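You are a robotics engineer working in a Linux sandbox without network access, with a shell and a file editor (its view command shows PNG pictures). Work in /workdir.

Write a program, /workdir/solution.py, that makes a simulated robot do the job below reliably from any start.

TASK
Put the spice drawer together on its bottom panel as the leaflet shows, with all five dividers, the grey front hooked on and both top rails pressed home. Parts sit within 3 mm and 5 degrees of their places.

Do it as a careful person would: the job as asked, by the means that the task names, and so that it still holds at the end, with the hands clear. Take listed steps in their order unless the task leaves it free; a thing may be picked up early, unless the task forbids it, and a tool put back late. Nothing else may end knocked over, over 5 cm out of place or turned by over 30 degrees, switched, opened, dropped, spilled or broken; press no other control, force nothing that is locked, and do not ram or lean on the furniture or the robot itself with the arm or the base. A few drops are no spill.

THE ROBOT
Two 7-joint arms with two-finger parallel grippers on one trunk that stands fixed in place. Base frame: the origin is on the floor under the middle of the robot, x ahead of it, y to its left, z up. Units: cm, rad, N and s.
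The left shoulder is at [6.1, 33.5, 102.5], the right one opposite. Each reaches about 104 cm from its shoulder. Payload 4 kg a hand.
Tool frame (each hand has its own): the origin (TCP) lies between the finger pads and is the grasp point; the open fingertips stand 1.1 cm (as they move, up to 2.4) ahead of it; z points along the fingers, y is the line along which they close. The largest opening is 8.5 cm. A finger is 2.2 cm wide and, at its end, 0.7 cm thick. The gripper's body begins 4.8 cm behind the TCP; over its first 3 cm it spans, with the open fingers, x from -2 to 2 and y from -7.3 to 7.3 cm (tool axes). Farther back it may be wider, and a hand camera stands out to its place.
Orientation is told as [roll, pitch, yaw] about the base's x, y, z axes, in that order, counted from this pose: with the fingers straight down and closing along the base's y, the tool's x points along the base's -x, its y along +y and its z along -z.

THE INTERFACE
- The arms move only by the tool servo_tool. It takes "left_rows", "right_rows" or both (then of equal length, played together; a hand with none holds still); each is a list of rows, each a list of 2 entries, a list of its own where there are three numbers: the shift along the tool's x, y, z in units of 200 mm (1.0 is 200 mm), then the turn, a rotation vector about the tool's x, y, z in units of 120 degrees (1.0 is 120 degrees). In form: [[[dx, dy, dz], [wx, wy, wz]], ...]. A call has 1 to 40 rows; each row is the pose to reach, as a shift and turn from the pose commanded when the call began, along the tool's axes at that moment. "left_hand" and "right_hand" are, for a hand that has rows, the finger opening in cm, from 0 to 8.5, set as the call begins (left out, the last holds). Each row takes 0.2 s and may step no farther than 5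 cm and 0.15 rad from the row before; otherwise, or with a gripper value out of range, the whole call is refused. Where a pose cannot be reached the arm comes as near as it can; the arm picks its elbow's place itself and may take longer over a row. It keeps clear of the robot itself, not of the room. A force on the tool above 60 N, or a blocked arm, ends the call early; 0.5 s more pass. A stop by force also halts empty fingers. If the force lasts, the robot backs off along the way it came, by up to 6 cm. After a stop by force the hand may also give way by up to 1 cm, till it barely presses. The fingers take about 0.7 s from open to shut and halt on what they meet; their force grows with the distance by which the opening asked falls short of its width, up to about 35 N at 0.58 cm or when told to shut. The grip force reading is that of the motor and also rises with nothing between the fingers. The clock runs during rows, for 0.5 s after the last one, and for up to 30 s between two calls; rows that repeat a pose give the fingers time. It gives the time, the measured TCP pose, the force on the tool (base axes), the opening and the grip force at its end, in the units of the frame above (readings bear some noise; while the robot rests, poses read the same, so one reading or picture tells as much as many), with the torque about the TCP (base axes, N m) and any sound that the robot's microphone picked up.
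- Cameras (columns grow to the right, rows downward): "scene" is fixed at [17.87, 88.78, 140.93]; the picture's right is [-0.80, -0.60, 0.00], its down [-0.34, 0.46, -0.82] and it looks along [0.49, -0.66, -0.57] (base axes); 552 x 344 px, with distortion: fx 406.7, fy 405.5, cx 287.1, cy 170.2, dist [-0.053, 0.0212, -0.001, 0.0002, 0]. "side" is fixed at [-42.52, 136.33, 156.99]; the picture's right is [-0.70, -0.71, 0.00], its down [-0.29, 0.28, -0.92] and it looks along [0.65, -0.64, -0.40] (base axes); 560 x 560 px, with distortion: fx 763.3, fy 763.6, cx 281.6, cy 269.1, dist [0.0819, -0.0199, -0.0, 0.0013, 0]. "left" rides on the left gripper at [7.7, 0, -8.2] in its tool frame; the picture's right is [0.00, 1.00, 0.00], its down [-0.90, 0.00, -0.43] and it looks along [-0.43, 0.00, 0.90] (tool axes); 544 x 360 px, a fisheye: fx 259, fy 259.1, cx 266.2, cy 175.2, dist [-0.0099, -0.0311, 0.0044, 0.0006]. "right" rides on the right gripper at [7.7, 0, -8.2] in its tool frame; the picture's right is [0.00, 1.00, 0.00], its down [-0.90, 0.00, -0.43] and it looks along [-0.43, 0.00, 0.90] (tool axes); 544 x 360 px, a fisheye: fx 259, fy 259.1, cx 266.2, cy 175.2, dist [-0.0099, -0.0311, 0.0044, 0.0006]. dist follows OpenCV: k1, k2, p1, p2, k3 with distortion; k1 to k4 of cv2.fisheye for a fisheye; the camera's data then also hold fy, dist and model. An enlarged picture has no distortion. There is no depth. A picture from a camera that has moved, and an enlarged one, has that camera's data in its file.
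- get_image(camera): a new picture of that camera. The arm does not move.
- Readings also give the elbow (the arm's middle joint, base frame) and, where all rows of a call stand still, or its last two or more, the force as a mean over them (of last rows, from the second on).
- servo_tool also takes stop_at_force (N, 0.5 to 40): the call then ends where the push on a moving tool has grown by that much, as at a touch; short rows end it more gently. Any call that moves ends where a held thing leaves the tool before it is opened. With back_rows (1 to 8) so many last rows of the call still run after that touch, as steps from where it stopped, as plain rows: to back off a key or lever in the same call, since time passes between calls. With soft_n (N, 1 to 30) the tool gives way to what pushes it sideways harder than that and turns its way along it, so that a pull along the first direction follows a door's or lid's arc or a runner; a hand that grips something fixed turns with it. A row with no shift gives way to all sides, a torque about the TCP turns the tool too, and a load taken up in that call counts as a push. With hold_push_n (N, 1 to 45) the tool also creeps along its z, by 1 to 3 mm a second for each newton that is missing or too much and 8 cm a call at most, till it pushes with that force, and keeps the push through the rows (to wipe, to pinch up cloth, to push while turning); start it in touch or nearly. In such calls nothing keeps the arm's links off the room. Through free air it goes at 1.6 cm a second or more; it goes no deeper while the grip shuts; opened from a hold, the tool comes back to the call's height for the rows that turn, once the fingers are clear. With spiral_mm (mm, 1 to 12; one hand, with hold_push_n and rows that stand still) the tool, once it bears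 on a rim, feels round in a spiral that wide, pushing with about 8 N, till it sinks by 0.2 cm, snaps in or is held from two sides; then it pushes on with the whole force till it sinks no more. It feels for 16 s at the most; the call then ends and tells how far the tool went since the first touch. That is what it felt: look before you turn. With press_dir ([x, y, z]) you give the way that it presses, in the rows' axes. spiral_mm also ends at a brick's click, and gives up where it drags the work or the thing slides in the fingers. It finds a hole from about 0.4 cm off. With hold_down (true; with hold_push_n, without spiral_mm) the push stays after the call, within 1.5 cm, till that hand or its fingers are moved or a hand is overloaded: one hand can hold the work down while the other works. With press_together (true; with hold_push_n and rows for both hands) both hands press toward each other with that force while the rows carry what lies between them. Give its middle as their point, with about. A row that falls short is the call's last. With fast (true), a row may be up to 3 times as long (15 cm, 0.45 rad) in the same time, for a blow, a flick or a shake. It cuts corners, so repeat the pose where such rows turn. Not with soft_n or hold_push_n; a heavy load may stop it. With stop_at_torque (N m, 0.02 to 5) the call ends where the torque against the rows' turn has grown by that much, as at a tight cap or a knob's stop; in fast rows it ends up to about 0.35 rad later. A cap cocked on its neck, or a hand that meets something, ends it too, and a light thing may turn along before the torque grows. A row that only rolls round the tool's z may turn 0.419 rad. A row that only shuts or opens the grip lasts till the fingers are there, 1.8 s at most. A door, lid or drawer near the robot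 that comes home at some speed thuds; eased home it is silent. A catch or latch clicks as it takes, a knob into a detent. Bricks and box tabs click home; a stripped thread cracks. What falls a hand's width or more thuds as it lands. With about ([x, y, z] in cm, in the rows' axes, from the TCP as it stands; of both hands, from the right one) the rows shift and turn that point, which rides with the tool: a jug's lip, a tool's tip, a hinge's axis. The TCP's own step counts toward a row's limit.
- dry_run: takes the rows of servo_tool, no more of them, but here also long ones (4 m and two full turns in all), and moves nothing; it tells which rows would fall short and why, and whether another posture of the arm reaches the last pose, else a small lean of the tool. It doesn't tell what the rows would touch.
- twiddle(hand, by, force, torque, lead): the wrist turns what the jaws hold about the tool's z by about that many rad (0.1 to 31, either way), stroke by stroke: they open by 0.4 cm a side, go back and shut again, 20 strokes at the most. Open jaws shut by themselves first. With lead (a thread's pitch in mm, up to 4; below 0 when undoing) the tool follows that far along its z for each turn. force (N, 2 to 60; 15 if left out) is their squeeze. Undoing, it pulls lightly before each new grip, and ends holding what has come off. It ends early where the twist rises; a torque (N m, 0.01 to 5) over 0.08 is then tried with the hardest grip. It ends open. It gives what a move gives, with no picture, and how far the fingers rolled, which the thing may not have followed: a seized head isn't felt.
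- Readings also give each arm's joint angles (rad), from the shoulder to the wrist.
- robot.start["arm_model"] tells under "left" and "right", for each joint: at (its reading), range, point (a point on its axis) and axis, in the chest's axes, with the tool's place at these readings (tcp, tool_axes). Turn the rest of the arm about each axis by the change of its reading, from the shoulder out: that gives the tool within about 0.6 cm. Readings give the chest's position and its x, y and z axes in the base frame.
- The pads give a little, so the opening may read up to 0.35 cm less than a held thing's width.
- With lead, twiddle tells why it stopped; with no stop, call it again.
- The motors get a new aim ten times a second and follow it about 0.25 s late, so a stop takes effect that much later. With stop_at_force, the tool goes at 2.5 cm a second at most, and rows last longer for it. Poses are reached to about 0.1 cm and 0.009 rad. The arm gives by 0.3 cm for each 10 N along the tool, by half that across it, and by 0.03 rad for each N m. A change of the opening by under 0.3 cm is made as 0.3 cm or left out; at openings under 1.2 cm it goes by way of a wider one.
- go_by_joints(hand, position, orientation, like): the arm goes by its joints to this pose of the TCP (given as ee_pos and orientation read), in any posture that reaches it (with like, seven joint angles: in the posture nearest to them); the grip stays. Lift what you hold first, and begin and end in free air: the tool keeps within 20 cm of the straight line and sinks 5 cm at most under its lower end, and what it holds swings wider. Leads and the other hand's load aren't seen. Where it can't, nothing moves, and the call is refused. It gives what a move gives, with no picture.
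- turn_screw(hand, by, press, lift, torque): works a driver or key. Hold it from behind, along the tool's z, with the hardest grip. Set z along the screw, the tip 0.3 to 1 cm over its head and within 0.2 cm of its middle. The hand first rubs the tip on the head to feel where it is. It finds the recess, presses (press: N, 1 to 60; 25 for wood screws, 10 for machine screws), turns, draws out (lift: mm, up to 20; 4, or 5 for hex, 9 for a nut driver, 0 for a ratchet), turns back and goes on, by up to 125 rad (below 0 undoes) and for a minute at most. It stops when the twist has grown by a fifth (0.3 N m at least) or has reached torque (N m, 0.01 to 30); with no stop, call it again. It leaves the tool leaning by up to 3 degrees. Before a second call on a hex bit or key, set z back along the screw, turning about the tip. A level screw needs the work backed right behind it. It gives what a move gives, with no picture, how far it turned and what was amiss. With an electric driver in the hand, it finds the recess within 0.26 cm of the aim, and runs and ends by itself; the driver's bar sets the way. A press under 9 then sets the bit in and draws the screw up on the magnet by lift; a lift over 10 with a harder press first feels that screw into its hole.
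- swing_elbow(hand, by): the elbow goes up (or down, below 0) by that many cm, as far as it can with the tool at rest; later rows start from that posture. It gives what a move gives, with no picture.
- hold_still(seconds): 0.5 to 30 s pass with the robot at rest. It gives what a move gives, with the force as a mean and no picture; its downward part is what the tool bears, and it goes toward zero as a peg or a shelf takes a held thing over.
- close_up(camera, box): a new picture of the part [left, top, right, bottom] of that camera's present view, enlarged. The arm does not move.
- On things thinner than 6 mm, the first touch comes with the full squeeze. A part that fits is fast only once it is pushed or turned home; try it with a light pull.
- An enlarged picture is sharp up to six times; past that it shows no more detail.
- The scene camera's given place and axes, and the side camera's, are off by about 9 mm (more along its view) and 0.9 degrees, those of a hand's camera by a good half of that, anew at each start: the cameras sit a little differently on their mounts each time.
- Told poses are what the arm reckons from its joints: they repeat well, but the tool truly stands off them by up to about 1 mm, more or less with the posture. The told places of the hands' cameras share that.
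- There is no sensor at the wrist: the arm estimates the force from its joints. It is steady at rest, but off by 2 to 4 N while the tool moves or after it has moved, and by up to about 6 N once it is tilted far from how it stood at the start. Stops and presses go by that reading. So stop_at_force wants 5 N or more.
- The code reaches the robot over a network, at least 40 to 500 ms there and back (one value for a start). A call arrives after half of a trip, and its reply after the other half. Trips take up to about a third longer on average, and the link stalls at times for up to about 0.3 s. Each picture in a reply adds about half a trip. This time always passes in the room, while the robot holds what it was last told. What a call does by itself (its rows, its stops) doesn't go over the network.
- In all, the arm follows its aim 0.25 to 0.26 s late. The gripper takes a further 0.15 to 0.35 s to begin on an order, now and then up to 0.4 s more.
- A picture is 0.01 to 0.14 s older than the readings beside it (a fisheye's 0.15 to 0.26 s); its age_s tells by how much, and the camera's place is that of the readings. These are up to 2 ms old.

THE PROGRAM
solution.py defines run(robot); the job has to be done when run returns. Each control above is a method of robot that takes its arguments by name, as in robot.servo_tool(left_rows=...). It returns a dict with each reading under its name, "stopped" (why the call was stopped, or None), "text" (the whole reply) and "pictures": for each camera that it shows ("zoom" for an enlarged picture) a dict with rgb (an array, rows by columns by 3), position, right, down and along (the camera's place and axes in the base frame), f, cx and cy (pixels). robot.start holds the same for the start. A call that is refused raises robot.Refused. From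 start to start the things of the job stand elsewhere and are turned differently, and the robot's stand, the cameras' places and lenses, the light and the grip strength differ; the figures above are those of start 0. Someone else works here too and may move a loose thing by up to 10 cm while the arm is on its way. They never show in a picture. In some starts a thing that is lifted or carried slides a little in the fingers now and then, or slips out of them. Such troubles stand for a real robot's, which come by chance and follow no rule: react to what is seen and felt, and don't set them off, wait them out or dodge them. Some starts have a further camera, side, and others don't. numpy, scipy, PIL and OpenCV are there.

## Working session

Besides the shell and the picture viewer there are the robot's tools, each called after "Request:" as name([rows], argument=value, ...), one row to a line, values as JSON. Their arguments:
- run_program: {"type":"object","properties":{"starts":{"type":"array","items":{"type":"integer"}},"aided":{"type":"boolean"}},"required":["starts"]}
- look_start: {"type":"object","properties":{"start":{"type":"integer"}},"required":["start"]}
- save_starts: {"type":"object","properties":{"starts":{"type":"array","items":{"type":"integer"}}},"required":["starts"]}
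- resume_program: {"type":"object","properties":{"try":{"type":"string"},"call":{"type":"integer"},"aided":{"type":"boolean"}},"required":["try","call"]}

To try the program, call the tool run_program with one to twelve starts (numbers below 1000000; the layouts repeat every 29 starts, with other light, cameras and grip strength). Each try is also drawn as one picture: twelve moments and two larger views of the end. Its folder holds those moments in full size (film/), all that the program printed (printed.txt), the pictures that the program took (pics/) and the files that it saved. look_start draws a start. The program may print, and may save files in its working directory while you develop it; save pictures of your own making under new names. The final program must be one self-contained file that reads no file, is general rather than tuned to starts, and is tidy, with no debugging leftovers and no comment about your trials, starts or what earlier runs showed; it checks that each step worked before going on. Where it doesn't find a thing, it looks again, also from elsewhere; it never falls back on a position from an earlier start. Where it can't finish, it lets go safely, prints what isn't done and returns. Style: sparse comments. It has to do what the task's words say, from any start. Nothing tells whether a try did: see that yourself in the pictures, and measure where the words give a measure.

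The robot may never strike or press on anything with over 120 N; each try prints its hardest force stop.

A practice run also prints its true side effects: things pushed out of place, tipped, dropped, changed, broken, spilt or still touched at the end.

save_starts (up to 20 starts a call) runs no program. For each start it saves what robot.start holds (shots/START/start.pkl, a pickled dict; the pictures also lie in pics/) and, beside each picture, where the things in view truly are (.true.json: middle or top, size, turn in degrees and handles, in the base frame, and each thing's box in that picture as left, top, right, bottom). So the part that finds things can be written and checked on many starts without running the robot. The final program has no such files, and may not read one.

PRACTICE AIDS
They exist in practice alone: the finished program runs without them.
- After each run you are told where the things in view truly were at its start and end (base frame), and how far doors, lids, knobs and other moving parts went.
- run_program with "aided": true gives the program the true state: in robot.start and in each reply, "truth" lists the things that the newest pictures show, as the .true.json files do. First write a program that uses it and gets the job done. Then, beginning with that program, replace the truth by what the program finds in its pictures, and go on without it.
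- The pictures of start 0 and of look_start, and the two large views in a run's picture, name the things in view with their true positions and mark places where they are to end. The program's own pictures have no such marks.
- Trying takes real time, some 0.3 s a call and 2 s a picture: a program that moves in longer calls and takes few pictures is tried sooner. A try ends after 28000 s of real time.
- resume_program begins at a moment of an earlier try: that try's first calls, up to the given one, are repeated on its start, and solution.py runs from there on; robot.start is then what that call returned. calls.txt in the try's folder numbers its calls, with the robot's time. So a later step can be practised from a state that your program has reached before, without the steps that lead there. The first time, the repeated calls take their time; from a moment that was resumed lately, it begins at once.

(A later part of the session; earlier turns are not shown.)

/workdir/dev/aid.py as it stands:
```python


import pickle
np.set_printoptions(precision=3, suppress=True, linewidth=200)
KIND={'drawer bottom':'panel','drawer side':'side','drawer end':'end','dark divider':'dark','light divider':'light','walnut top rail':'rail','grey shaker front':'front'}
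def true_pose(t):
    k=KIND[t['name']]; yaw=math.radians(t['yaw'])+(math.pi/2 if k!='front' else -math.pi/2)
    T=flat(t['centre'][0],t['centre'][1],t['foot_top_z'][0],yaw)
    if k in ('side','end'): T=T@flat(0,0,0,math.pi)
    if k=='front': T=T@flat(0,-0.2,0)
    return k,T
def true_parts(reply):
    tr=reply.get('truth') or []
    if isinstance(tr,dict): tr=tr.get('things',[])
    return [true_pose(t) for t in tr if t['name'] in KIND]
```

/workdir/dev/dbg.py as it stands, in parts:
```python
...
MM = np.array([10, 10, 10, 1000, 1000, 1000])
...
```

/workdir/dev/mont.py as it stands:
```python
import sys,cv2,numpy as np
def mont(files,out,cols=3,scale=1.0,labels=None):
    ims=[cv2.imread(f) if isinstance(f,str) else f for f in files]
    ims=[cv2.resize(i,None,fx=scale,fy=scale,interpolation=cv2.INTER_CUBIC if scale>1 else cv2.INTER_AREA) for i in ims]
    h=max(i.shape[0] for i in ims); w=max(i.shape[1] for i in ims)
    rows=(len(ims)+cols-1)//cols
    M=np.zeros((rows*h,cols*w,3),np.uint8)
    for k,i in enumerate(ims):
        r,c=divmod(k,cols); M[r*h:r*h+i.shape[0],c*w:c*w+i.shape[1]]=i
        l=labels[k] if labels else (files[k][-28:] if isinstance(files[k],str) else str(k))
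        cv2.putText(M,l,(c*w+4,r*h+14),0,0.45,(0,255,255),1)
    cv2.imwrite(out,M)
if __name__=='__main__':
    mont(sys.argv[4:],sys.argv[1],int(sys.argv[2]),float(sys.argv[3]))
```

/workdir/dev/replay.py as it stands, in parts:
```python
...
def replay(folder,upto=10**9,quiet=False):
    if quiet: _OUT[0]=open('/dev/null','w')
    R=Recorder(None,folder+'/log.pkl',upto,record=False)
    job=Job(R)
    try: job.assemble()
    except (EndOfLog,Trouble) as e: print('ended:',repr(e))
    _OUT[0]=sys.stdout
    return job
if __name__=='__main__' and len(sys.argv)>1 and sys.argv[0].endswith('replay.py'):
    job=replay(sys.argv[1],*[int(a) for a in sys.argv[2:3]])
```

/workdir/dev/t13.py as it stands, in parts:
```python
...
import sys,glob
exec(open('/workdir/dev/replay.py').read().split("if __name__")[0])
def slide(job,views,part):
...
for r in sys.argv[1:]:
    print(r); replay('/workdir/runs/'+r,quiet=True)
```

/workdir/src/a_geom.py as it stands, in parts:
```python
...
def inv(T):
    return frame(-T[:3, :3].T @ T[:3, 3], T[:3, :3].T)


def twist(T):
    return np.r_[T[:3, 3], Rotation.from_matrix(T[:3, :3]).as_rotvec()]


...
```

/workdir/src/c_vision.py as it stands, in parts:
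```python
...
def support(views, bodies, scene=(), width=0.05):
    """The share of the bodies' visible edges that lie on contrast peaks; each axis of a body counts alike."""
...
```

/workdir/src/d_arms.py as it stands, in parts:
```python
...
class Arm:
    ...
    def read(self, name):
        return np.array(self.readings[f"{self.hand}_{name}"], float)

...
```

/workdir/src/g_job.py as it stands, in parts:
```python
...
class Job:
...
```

View /workdir/view/m.png

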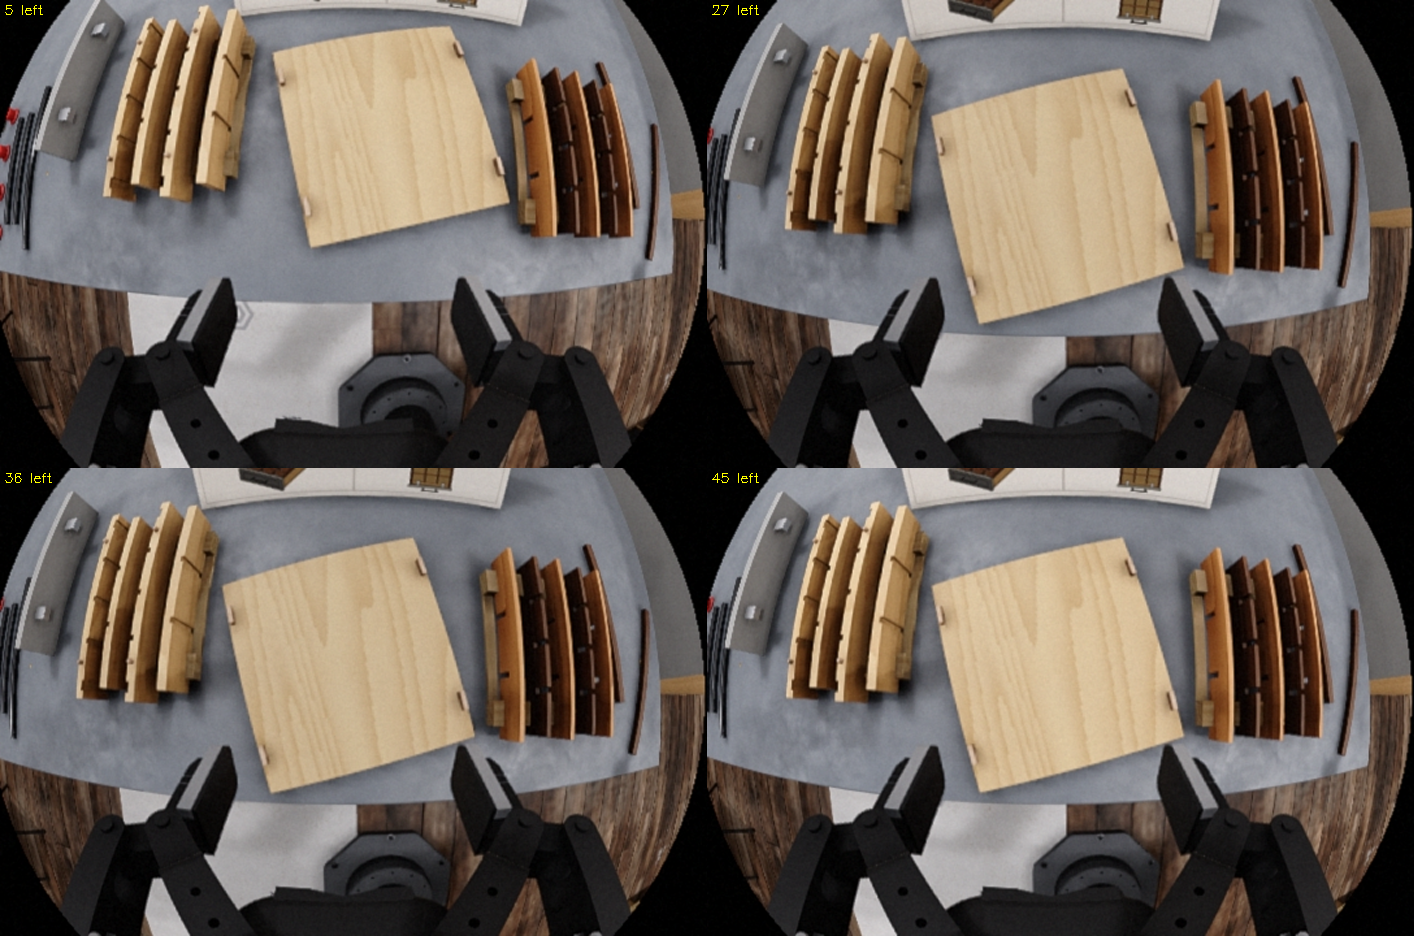

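```bash
cd /workdir; cat > dev/t14.py <<'E'
import sys,glob
exec(open('/workdir/dev/replay.py').read().split("if __name__")[0])
_chk=Job.check; _loc=Job.locate
S={}
def locate(self,views,wide=True):
    r=_loc(self,views,wide)
    if S.get('part'):
        p=S['part']; m=twist(inv(p.seat)@p.chain[1].T)*MM
        print(f"{p.kind}:{support(views,[p],self.scene):.2f}/{r:.2f}{m[[0,1,2,3,4]].round(0).astype(int)}".replace('  ',' '),end=' ')
    return r
def check(self,arm,part):
    S['part']=part; r=_chk(self,arm,part); S['part']=None; return r
Job.locate=locate; Job.check=check
for r in sys.argv[1:]:
    print(r,end=' '); replay('/workdir/runs/'+r,quiet=True); print()
E
(python3 dev/t14.py 016_start103 016_start104 016_start105 > view/a.txt &  python3 dev/t14.py 016_start109 016_start110 > view/b.txt; wait); cat view/a.txt view/b.txt; python3 dev/t9.py | cut -c1-170
```

```text
016_start103 side:0.99/0.98[ 0 0 1 -5 1] side:1.00/1.00[0 0 0 0 0] end:0.97/0.97[ 0 0 0 -3 -1] end:0.99/0.97[-1 0 0 -2 1] dark:0.95/0.94[ 0 1 0 -9 0] dark:0.97/0.94[ 0 -1 0 -7 0] light:0.80/0.88[ 0 0 0 -2 0] light:1.00/0.88[0 0 0 0 0] light:0.80/0.90[ 0 0 0 -1 0] front:0.98/0.91[ 0 -1 0 6 4] rail:0.99/0.93[ 0 0 0 -1 0] rail:1.00/0.95[ 0 0 0 1 -1] 
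016_start104 side:0.99/0.99[ 0 0 0 -3 2] side:1.00/1.00[ 0 0 0 -8 -2] end:1.00/0.97[0 0 0 1 1] end:0.97/0.96[-1 0 0 -3 0] dark:0.87/0.92[ 0 0 0 -8 3] dark:0.96/0.95[ 0 0 0 -6 1] light:0.99/0.92[0 0 0 1 0] light:1.00/0.93[ 0 0 0 -1 -1] light:1.00/0.90[0 0 0 0 0] front:0.93/0.90[-1 0 0 0 0] rail:0.98/0.87[0 0 0 0 0] rail:0.99/0.94[0 0 0 0 0] 
016_start105 side:1.00/0.98[ 0 0 1 0 -2] side:1.00/0.99[0 0 0 0 0] end:0.96/0.96[ 0 0 0 -2 -1] end:0.98/0.95[ 0 0 0 -5 -2] dark:0.93/0.94[0 0 0 0 0] dark:0.94/0.94[ 0 0 0 -1 -2] light:1.00/0.92[ 0 0 0 -1 0] light:0.90/0.88[ 0 0 0 -1 0] light:1.00/0.91[0 0 0 0 0] front:0.86/0.86[ 1 0 0 -2 1] rail:1.00/0.92[0 0 0 0 0] rail:1.00/0.94[0 0 0 1 0] 
016_start109 side:0.99/0.99[ 0 0 1 0 -1] side:1.00/1.00[ 0 0 0 -6 -1] end:0.92/0.96[ 0 0 -1 -2 0] end:0.88/0.95[-1 0 0 -4 1] dark:0.95/0.94[ 0 0 0 -5 -3] dark:0.89/0.92[ 0 0 0 -2 0] light:1.00/0.89[0 0 0 0 0] light:1.00/0.94[-1 0 0 -4 0] light:1.00/0.94[ 0 0 0 -1 0] front:0.94/0.89[1 0 1 1 3] rail:0.98/0.92[0 0 0 0 0] rail:1.00/0.96[0 0 0 0 0] 
016_start110 side:0.98/0.98[ 1 -1 0 -5 1] side:0.99/1.00[ 0 0 0 -1 1] end:0.96/0.97[ 0 0 1 -2 2] end:1.00/0.96[ 0 0 0 -3 -1] dark:0.98/0.96[0 0 0 1 1] dark:0.94/0.94[1 0 0 0 1] light:0.91/0.93[0 0 0 3 0] light:0.99/0.95[0 0 0 2 0] light:0.99/0.93[0 0 0 0 0] front:0.93/0.91[-1 0 0 0 1] rail:0.98/0.92[ 0 0 0 2 -1] rail:1.00/0.96[ 0 0 0 0 -1] 
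 0 71,13 y-1 d[-7.  0.] room 2.9>3.1 (1.1s) |si L0.1/39 L0.1/49 |en L1.4/70 L0.0/49 |da L0.3/42 L0.1/49 |li L0.9/64 L0.1/59 L0.0/54 |fr L0.7/61 |ra R1.9/69 R1.0/54 1.3s
 1 64,20 y-10 d[-3.  0.] room 2.6>2.7 (1.1s) |si L0.1/37 L0.1/39 |en L1.2/70 L0.1/49 |da L0.0/42 L0.0/41 |li L0.1/54 L0.1/59 L0.1/64 |fr L0.3/47 |ra L0.1/37 L0.0/43 1.3s
 2 65,9 y6 d[0. 0.] room 2.2>2.2 (1.3s) |si L0.1/40 L0.1/54 |en L0.7/68 L0.0/48 |da L0.0/53 L0.0/48 |li L0.0/64 L0.0/53 L0.0/59 |fr L1.2/67 |ra R1.1/64 R1.0/53 1.5s
 3 67,29 y-94 d[-4. -1.] room 1.9>3.1 (1.3s) |si L2.1/70 L0.3/50 |en L0.0/43 L0.0/43 |da L0.2/57 L0.1/63 |li L0.0/42 L0.0/41 L0.0/42 |fr L0.2/39 |ra L4.6/71 R1.0/64 1.5s
 4 65,13 y-179 d[0. 0.] room 2.1>2.1 (1.3s) |si L0.1/39 L0.1/50 |en L1.5/70 L0.0/49 |da L0.0/50 L0.0/46 |li L0.1/64 L0.0/60 L0.0/54 |fr L0.8/62 |ra R1.0/55 L0.2/40 1.4s
 5 58,15 y-95 d[0. 0.] room 1.9>1.9 (1.3s) |si L0.2/66 L0.2/43 |en L0.0/45 L0.0/38 |da L0.0/51 L0.0/58 |li L0.1/42 L0.0/39 L0.0/40 |fr L0.1/34 |ra R1.0/52 L0.7/66 1.5s
 6 66,14 y-10 d[-6.  0.] room 4.0>4.0 (1.3s) |si L0.1/36 L0.1/41 |en L0.9/69 L0.1/48 |da L0.1/42 L0.0/43 |li L0.2/64 L0.1/53 L0.1/58 |fr L0.5/53 |ra R4.1/70 R1.0/54 1.4s
 7 63,23 y-1 d[-1.  1.] room 1.8>2.7 (1.2s) |si L0.1/36 L0.1/41 |en L0.8/69 L0.1/47 |da L0.0/42 L0.0/41 |li L0.1/53 L0.1/58 L0.1/63 |fr L0.5/52 |ra L0.2/36 L0.1/41 1.4s
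 8 59,17 y-99 d[0. 0.] room 3.0>3.0 (1.3s) |si L0.6/67 L0.2/45 |en L0.0/43 L0.0/39 |da L0.1/53 L0.1/60 |li L0.0/39 L0.0/40 L0.0/41 |fr L0.1/35 |ra R1.0/53 L0.7/68 1.5s
 9 60,27 y-80 d[0. 0.] room 2.0>2.0 (1.2s) |si L0.1/41 L0.1/64 |en L0.0/45 L0.0/37 |da L0.0/50 L0.0/57 |li L0.0/38 L0.0/40 L0.0/42 |fr L0.8/39 |ra R1.0/62 L0.0/64 1.5s
10 68,14 y82 d[-7.  0.] room 1.5>1.6 (1.3s) |si L1.1/69 L0.2/47 |en L0.0/47 L0.0/42 |da L0.1/55 L0.1/62 |li L0.1/38 L0.0/45 L0.0/43 |fr L0.1/37 |ra R1.7/68 R1.0/53 1.4s
11 73,15 y101 d[-5.  0.] room 2.2>2.3 (1.3s) |si L1.0/69 L0.1/47 |en L0.0/58 L0.0/46 |da L0.1/55 L0.0/63 |li L0.3/44 L0.1/47 L0.0/54 |fr L0.1/40 |ra L3.2/69 R1.0/62 1.4s
12 68,17 y3 d[-3.  0.] room 1.4>1.7 (1.2s) |si L0.1/38 L0.1/48 |en L1.0/69 L0.0/48 |da L0.1/45 L0.0/48 |li L0.2/64 L0.0/59 L0.0/54 |fr L0.7/60 |ra R1.0/58 L0.1/38 1.4s
13 72,19 y90 d[-8.  0.] room 3.7>3.7 (1.3s) |si L1.3/70 L0.2/47 |en L0.0/49 L0.0/43 |da L0.1/55 L0.0/63 |li L0.1/39 L0.0/46 L0.0/45 |fr L0.1/47 |ra L1.7/70 L1.0/48 1.5s
14 66,15 y1 d[-2.  0.] room 1.6>1.5 (1.3s) |si L0.8/53 L0.1/38 |en L1.0/69 L0.0/48 |da L0.2/41 L0.0/48 |li L0.5/63 L0.1/59 L0.0/53 |fr L0.7/60 |ra R1.0/56 L0.2/38 1.5s
15 68,13 y3 d[-3.  0.] room 1.9>2.0 (1.3s) |si L0.1/39 L0.1/50 |en L1.0/69 L0.0/48 |da L0.1/42 L0.0/50 |li L0.2/64 L0.0/59 L0.0/54 |fr L0.8/62 |ra R1.0/55 L1.0/35 1.4s
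16 67,22 y0 d[-3.  0.] room 3.2>3.2 (1.2s) |si L0.1/37 L0.1/43 |en L1.2/70 L0.1/48 |da L0.0/45 L0.0/43 |li L0.1/54 L0.1/59 L0.1/64 |fr L0.3/46 |ra L0.3/37 L0.2/43 1.4s
17 66,15 y2 d[0. 0.] room 3.3>3.3 (1.2s) |si L0.1/39 L0.1/50 |en L1.9/70 L0.0/49 |da L0.0/49 L0.0/46 |li L0.1/65 L0.1/55 L0.0/60 |fr L0.1/46 |ra R1.0/57 L0.1/40 1.3s
18 71,25 y5 d[-6.  0.] room 2.0>2.1 (1.2s) |si L0.1/37 L0.1/45 |en L1.2/70 L0.0/48 |da L0.0/46 L0.0/43 |li L0.0/54 L0.0/59 L0.0/64 |fr L0.6/56 |ra L0.4/38 L0.1/45 1.3s
19 67,23 y2 d[-3.  0.] room 3.5>3.7 (1.2s) |si L0.1/37 L0.1/43 |en L1.0/69 L0.1/48 |da L0.0/45 L0.0/43 |li L0.1/59 L0.1/53 L0.0/64 |fr L0.6/55 |ra R1.0/61 L0.3/37 1.3s
20 59,8 y0 d[0. 0.] room 2.3>2.3 (1.1s) |si L0.8/41 L0.8/53 |en L0.1/65 L0.0/44 |da L0.0/47 L0.0/43 |li L0.1/60 L0.0/49 L0.0/54 |fr L0.4/67 |ra R1.0/48 L0.2/35 1.5s
21 55,14 y-175 d[0. 0.] room 1.9>1.9 (1.2s) |si L0.8/36 L0.1/44 |en L0.0/39 L0.0/60 |da L0.0/38 L0.0/42 |li L0.0/54 L0.0/49 L0.0/44 |fr L0.1/61 |ra R1.0/49 L0.1/34 1.5s
22 61,18 y-1 d[0. 0.] room 1.9>1.9 (1.1s) |si L0.1/35 L0.1/43 |en L0.4/67 L0.0/46 |da L0.0/44 L0.0/41 |li L0.0/51 L0.0/56 L0.0/62 |fr L0.2/43 |ra R1.0/56 L0.1/40 1.4s
23 70,34 y8 d[-6. -1.] room 2.1>4.1 (1.1s) |si L0.1/37 L0.1/41 |en L1.0/69 L0.1/48 |da L0.0/43 L0.0/42 |li L0.1/53 L0.1/59 L0.1/64 |fr L0.6/46 |ra L0.2/37 L0.1/45 1.3s
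24 74,15 y-168 d[-6.  1.] room 1.9>2.2 (1.1s) |si L0.1/41 L0.1/55 |en L1.0/69 L0.0/49 |da L0.1/50 L0.0/49 |li L0.2/64 L0.0/54 L0.0/59 |fr L1.4/67 |ra L1.6/36 R1.0/59 1.3s
25 68,10 y4 d[-2.  0.] room 3.0>2.9 (1.1s) |si L0.1/41 L0.1/54 |en L1.2/70 L0.0/49 |da L0.4/45 L0.1/49 |li R1.0/62 L0.2/64 L0.0/60 |fr L0.1/45 |ra R0.2/65 R0.0/54 1.3s
26 58,30 y-8 d[0. 0.] room 3.4>3.4 (1.1s) |si L0.8/39 L0.1/35 |en L0.2/44 L0.1/65 |da L0.0/36 L0.0/37 |li L0.1/49 L0.1/54 L0.1/60 |fr L0.5/46 |ra L0.0/37 L0.0/39 1.3s
27 68,21 y-179 d[-4.  0.] room 2.6>2.9 (1.1s) |si L0.1/37 L0.1/45 |en L1.3/70 L0.0/48 |da L0.0/43 L0.0/46 |li L0.1/54 L0.0/64 L0.0/59 |fr L1.4/58 |ra R1.0/60 L0.9/34 1.3s
28 69,32 y-14 d[-4.  0.] room 1.3>1.5 (1.1s) |si L0.1/44 L0.1/37 |en L0.8/69 L0.0/48 |da L0.0/43 L0.0/45 |li L0.0/53 L0.0/58 L0.0/63 |fr L1.2/56 |ra L0.0/41 L0.0/48 1.3s
```

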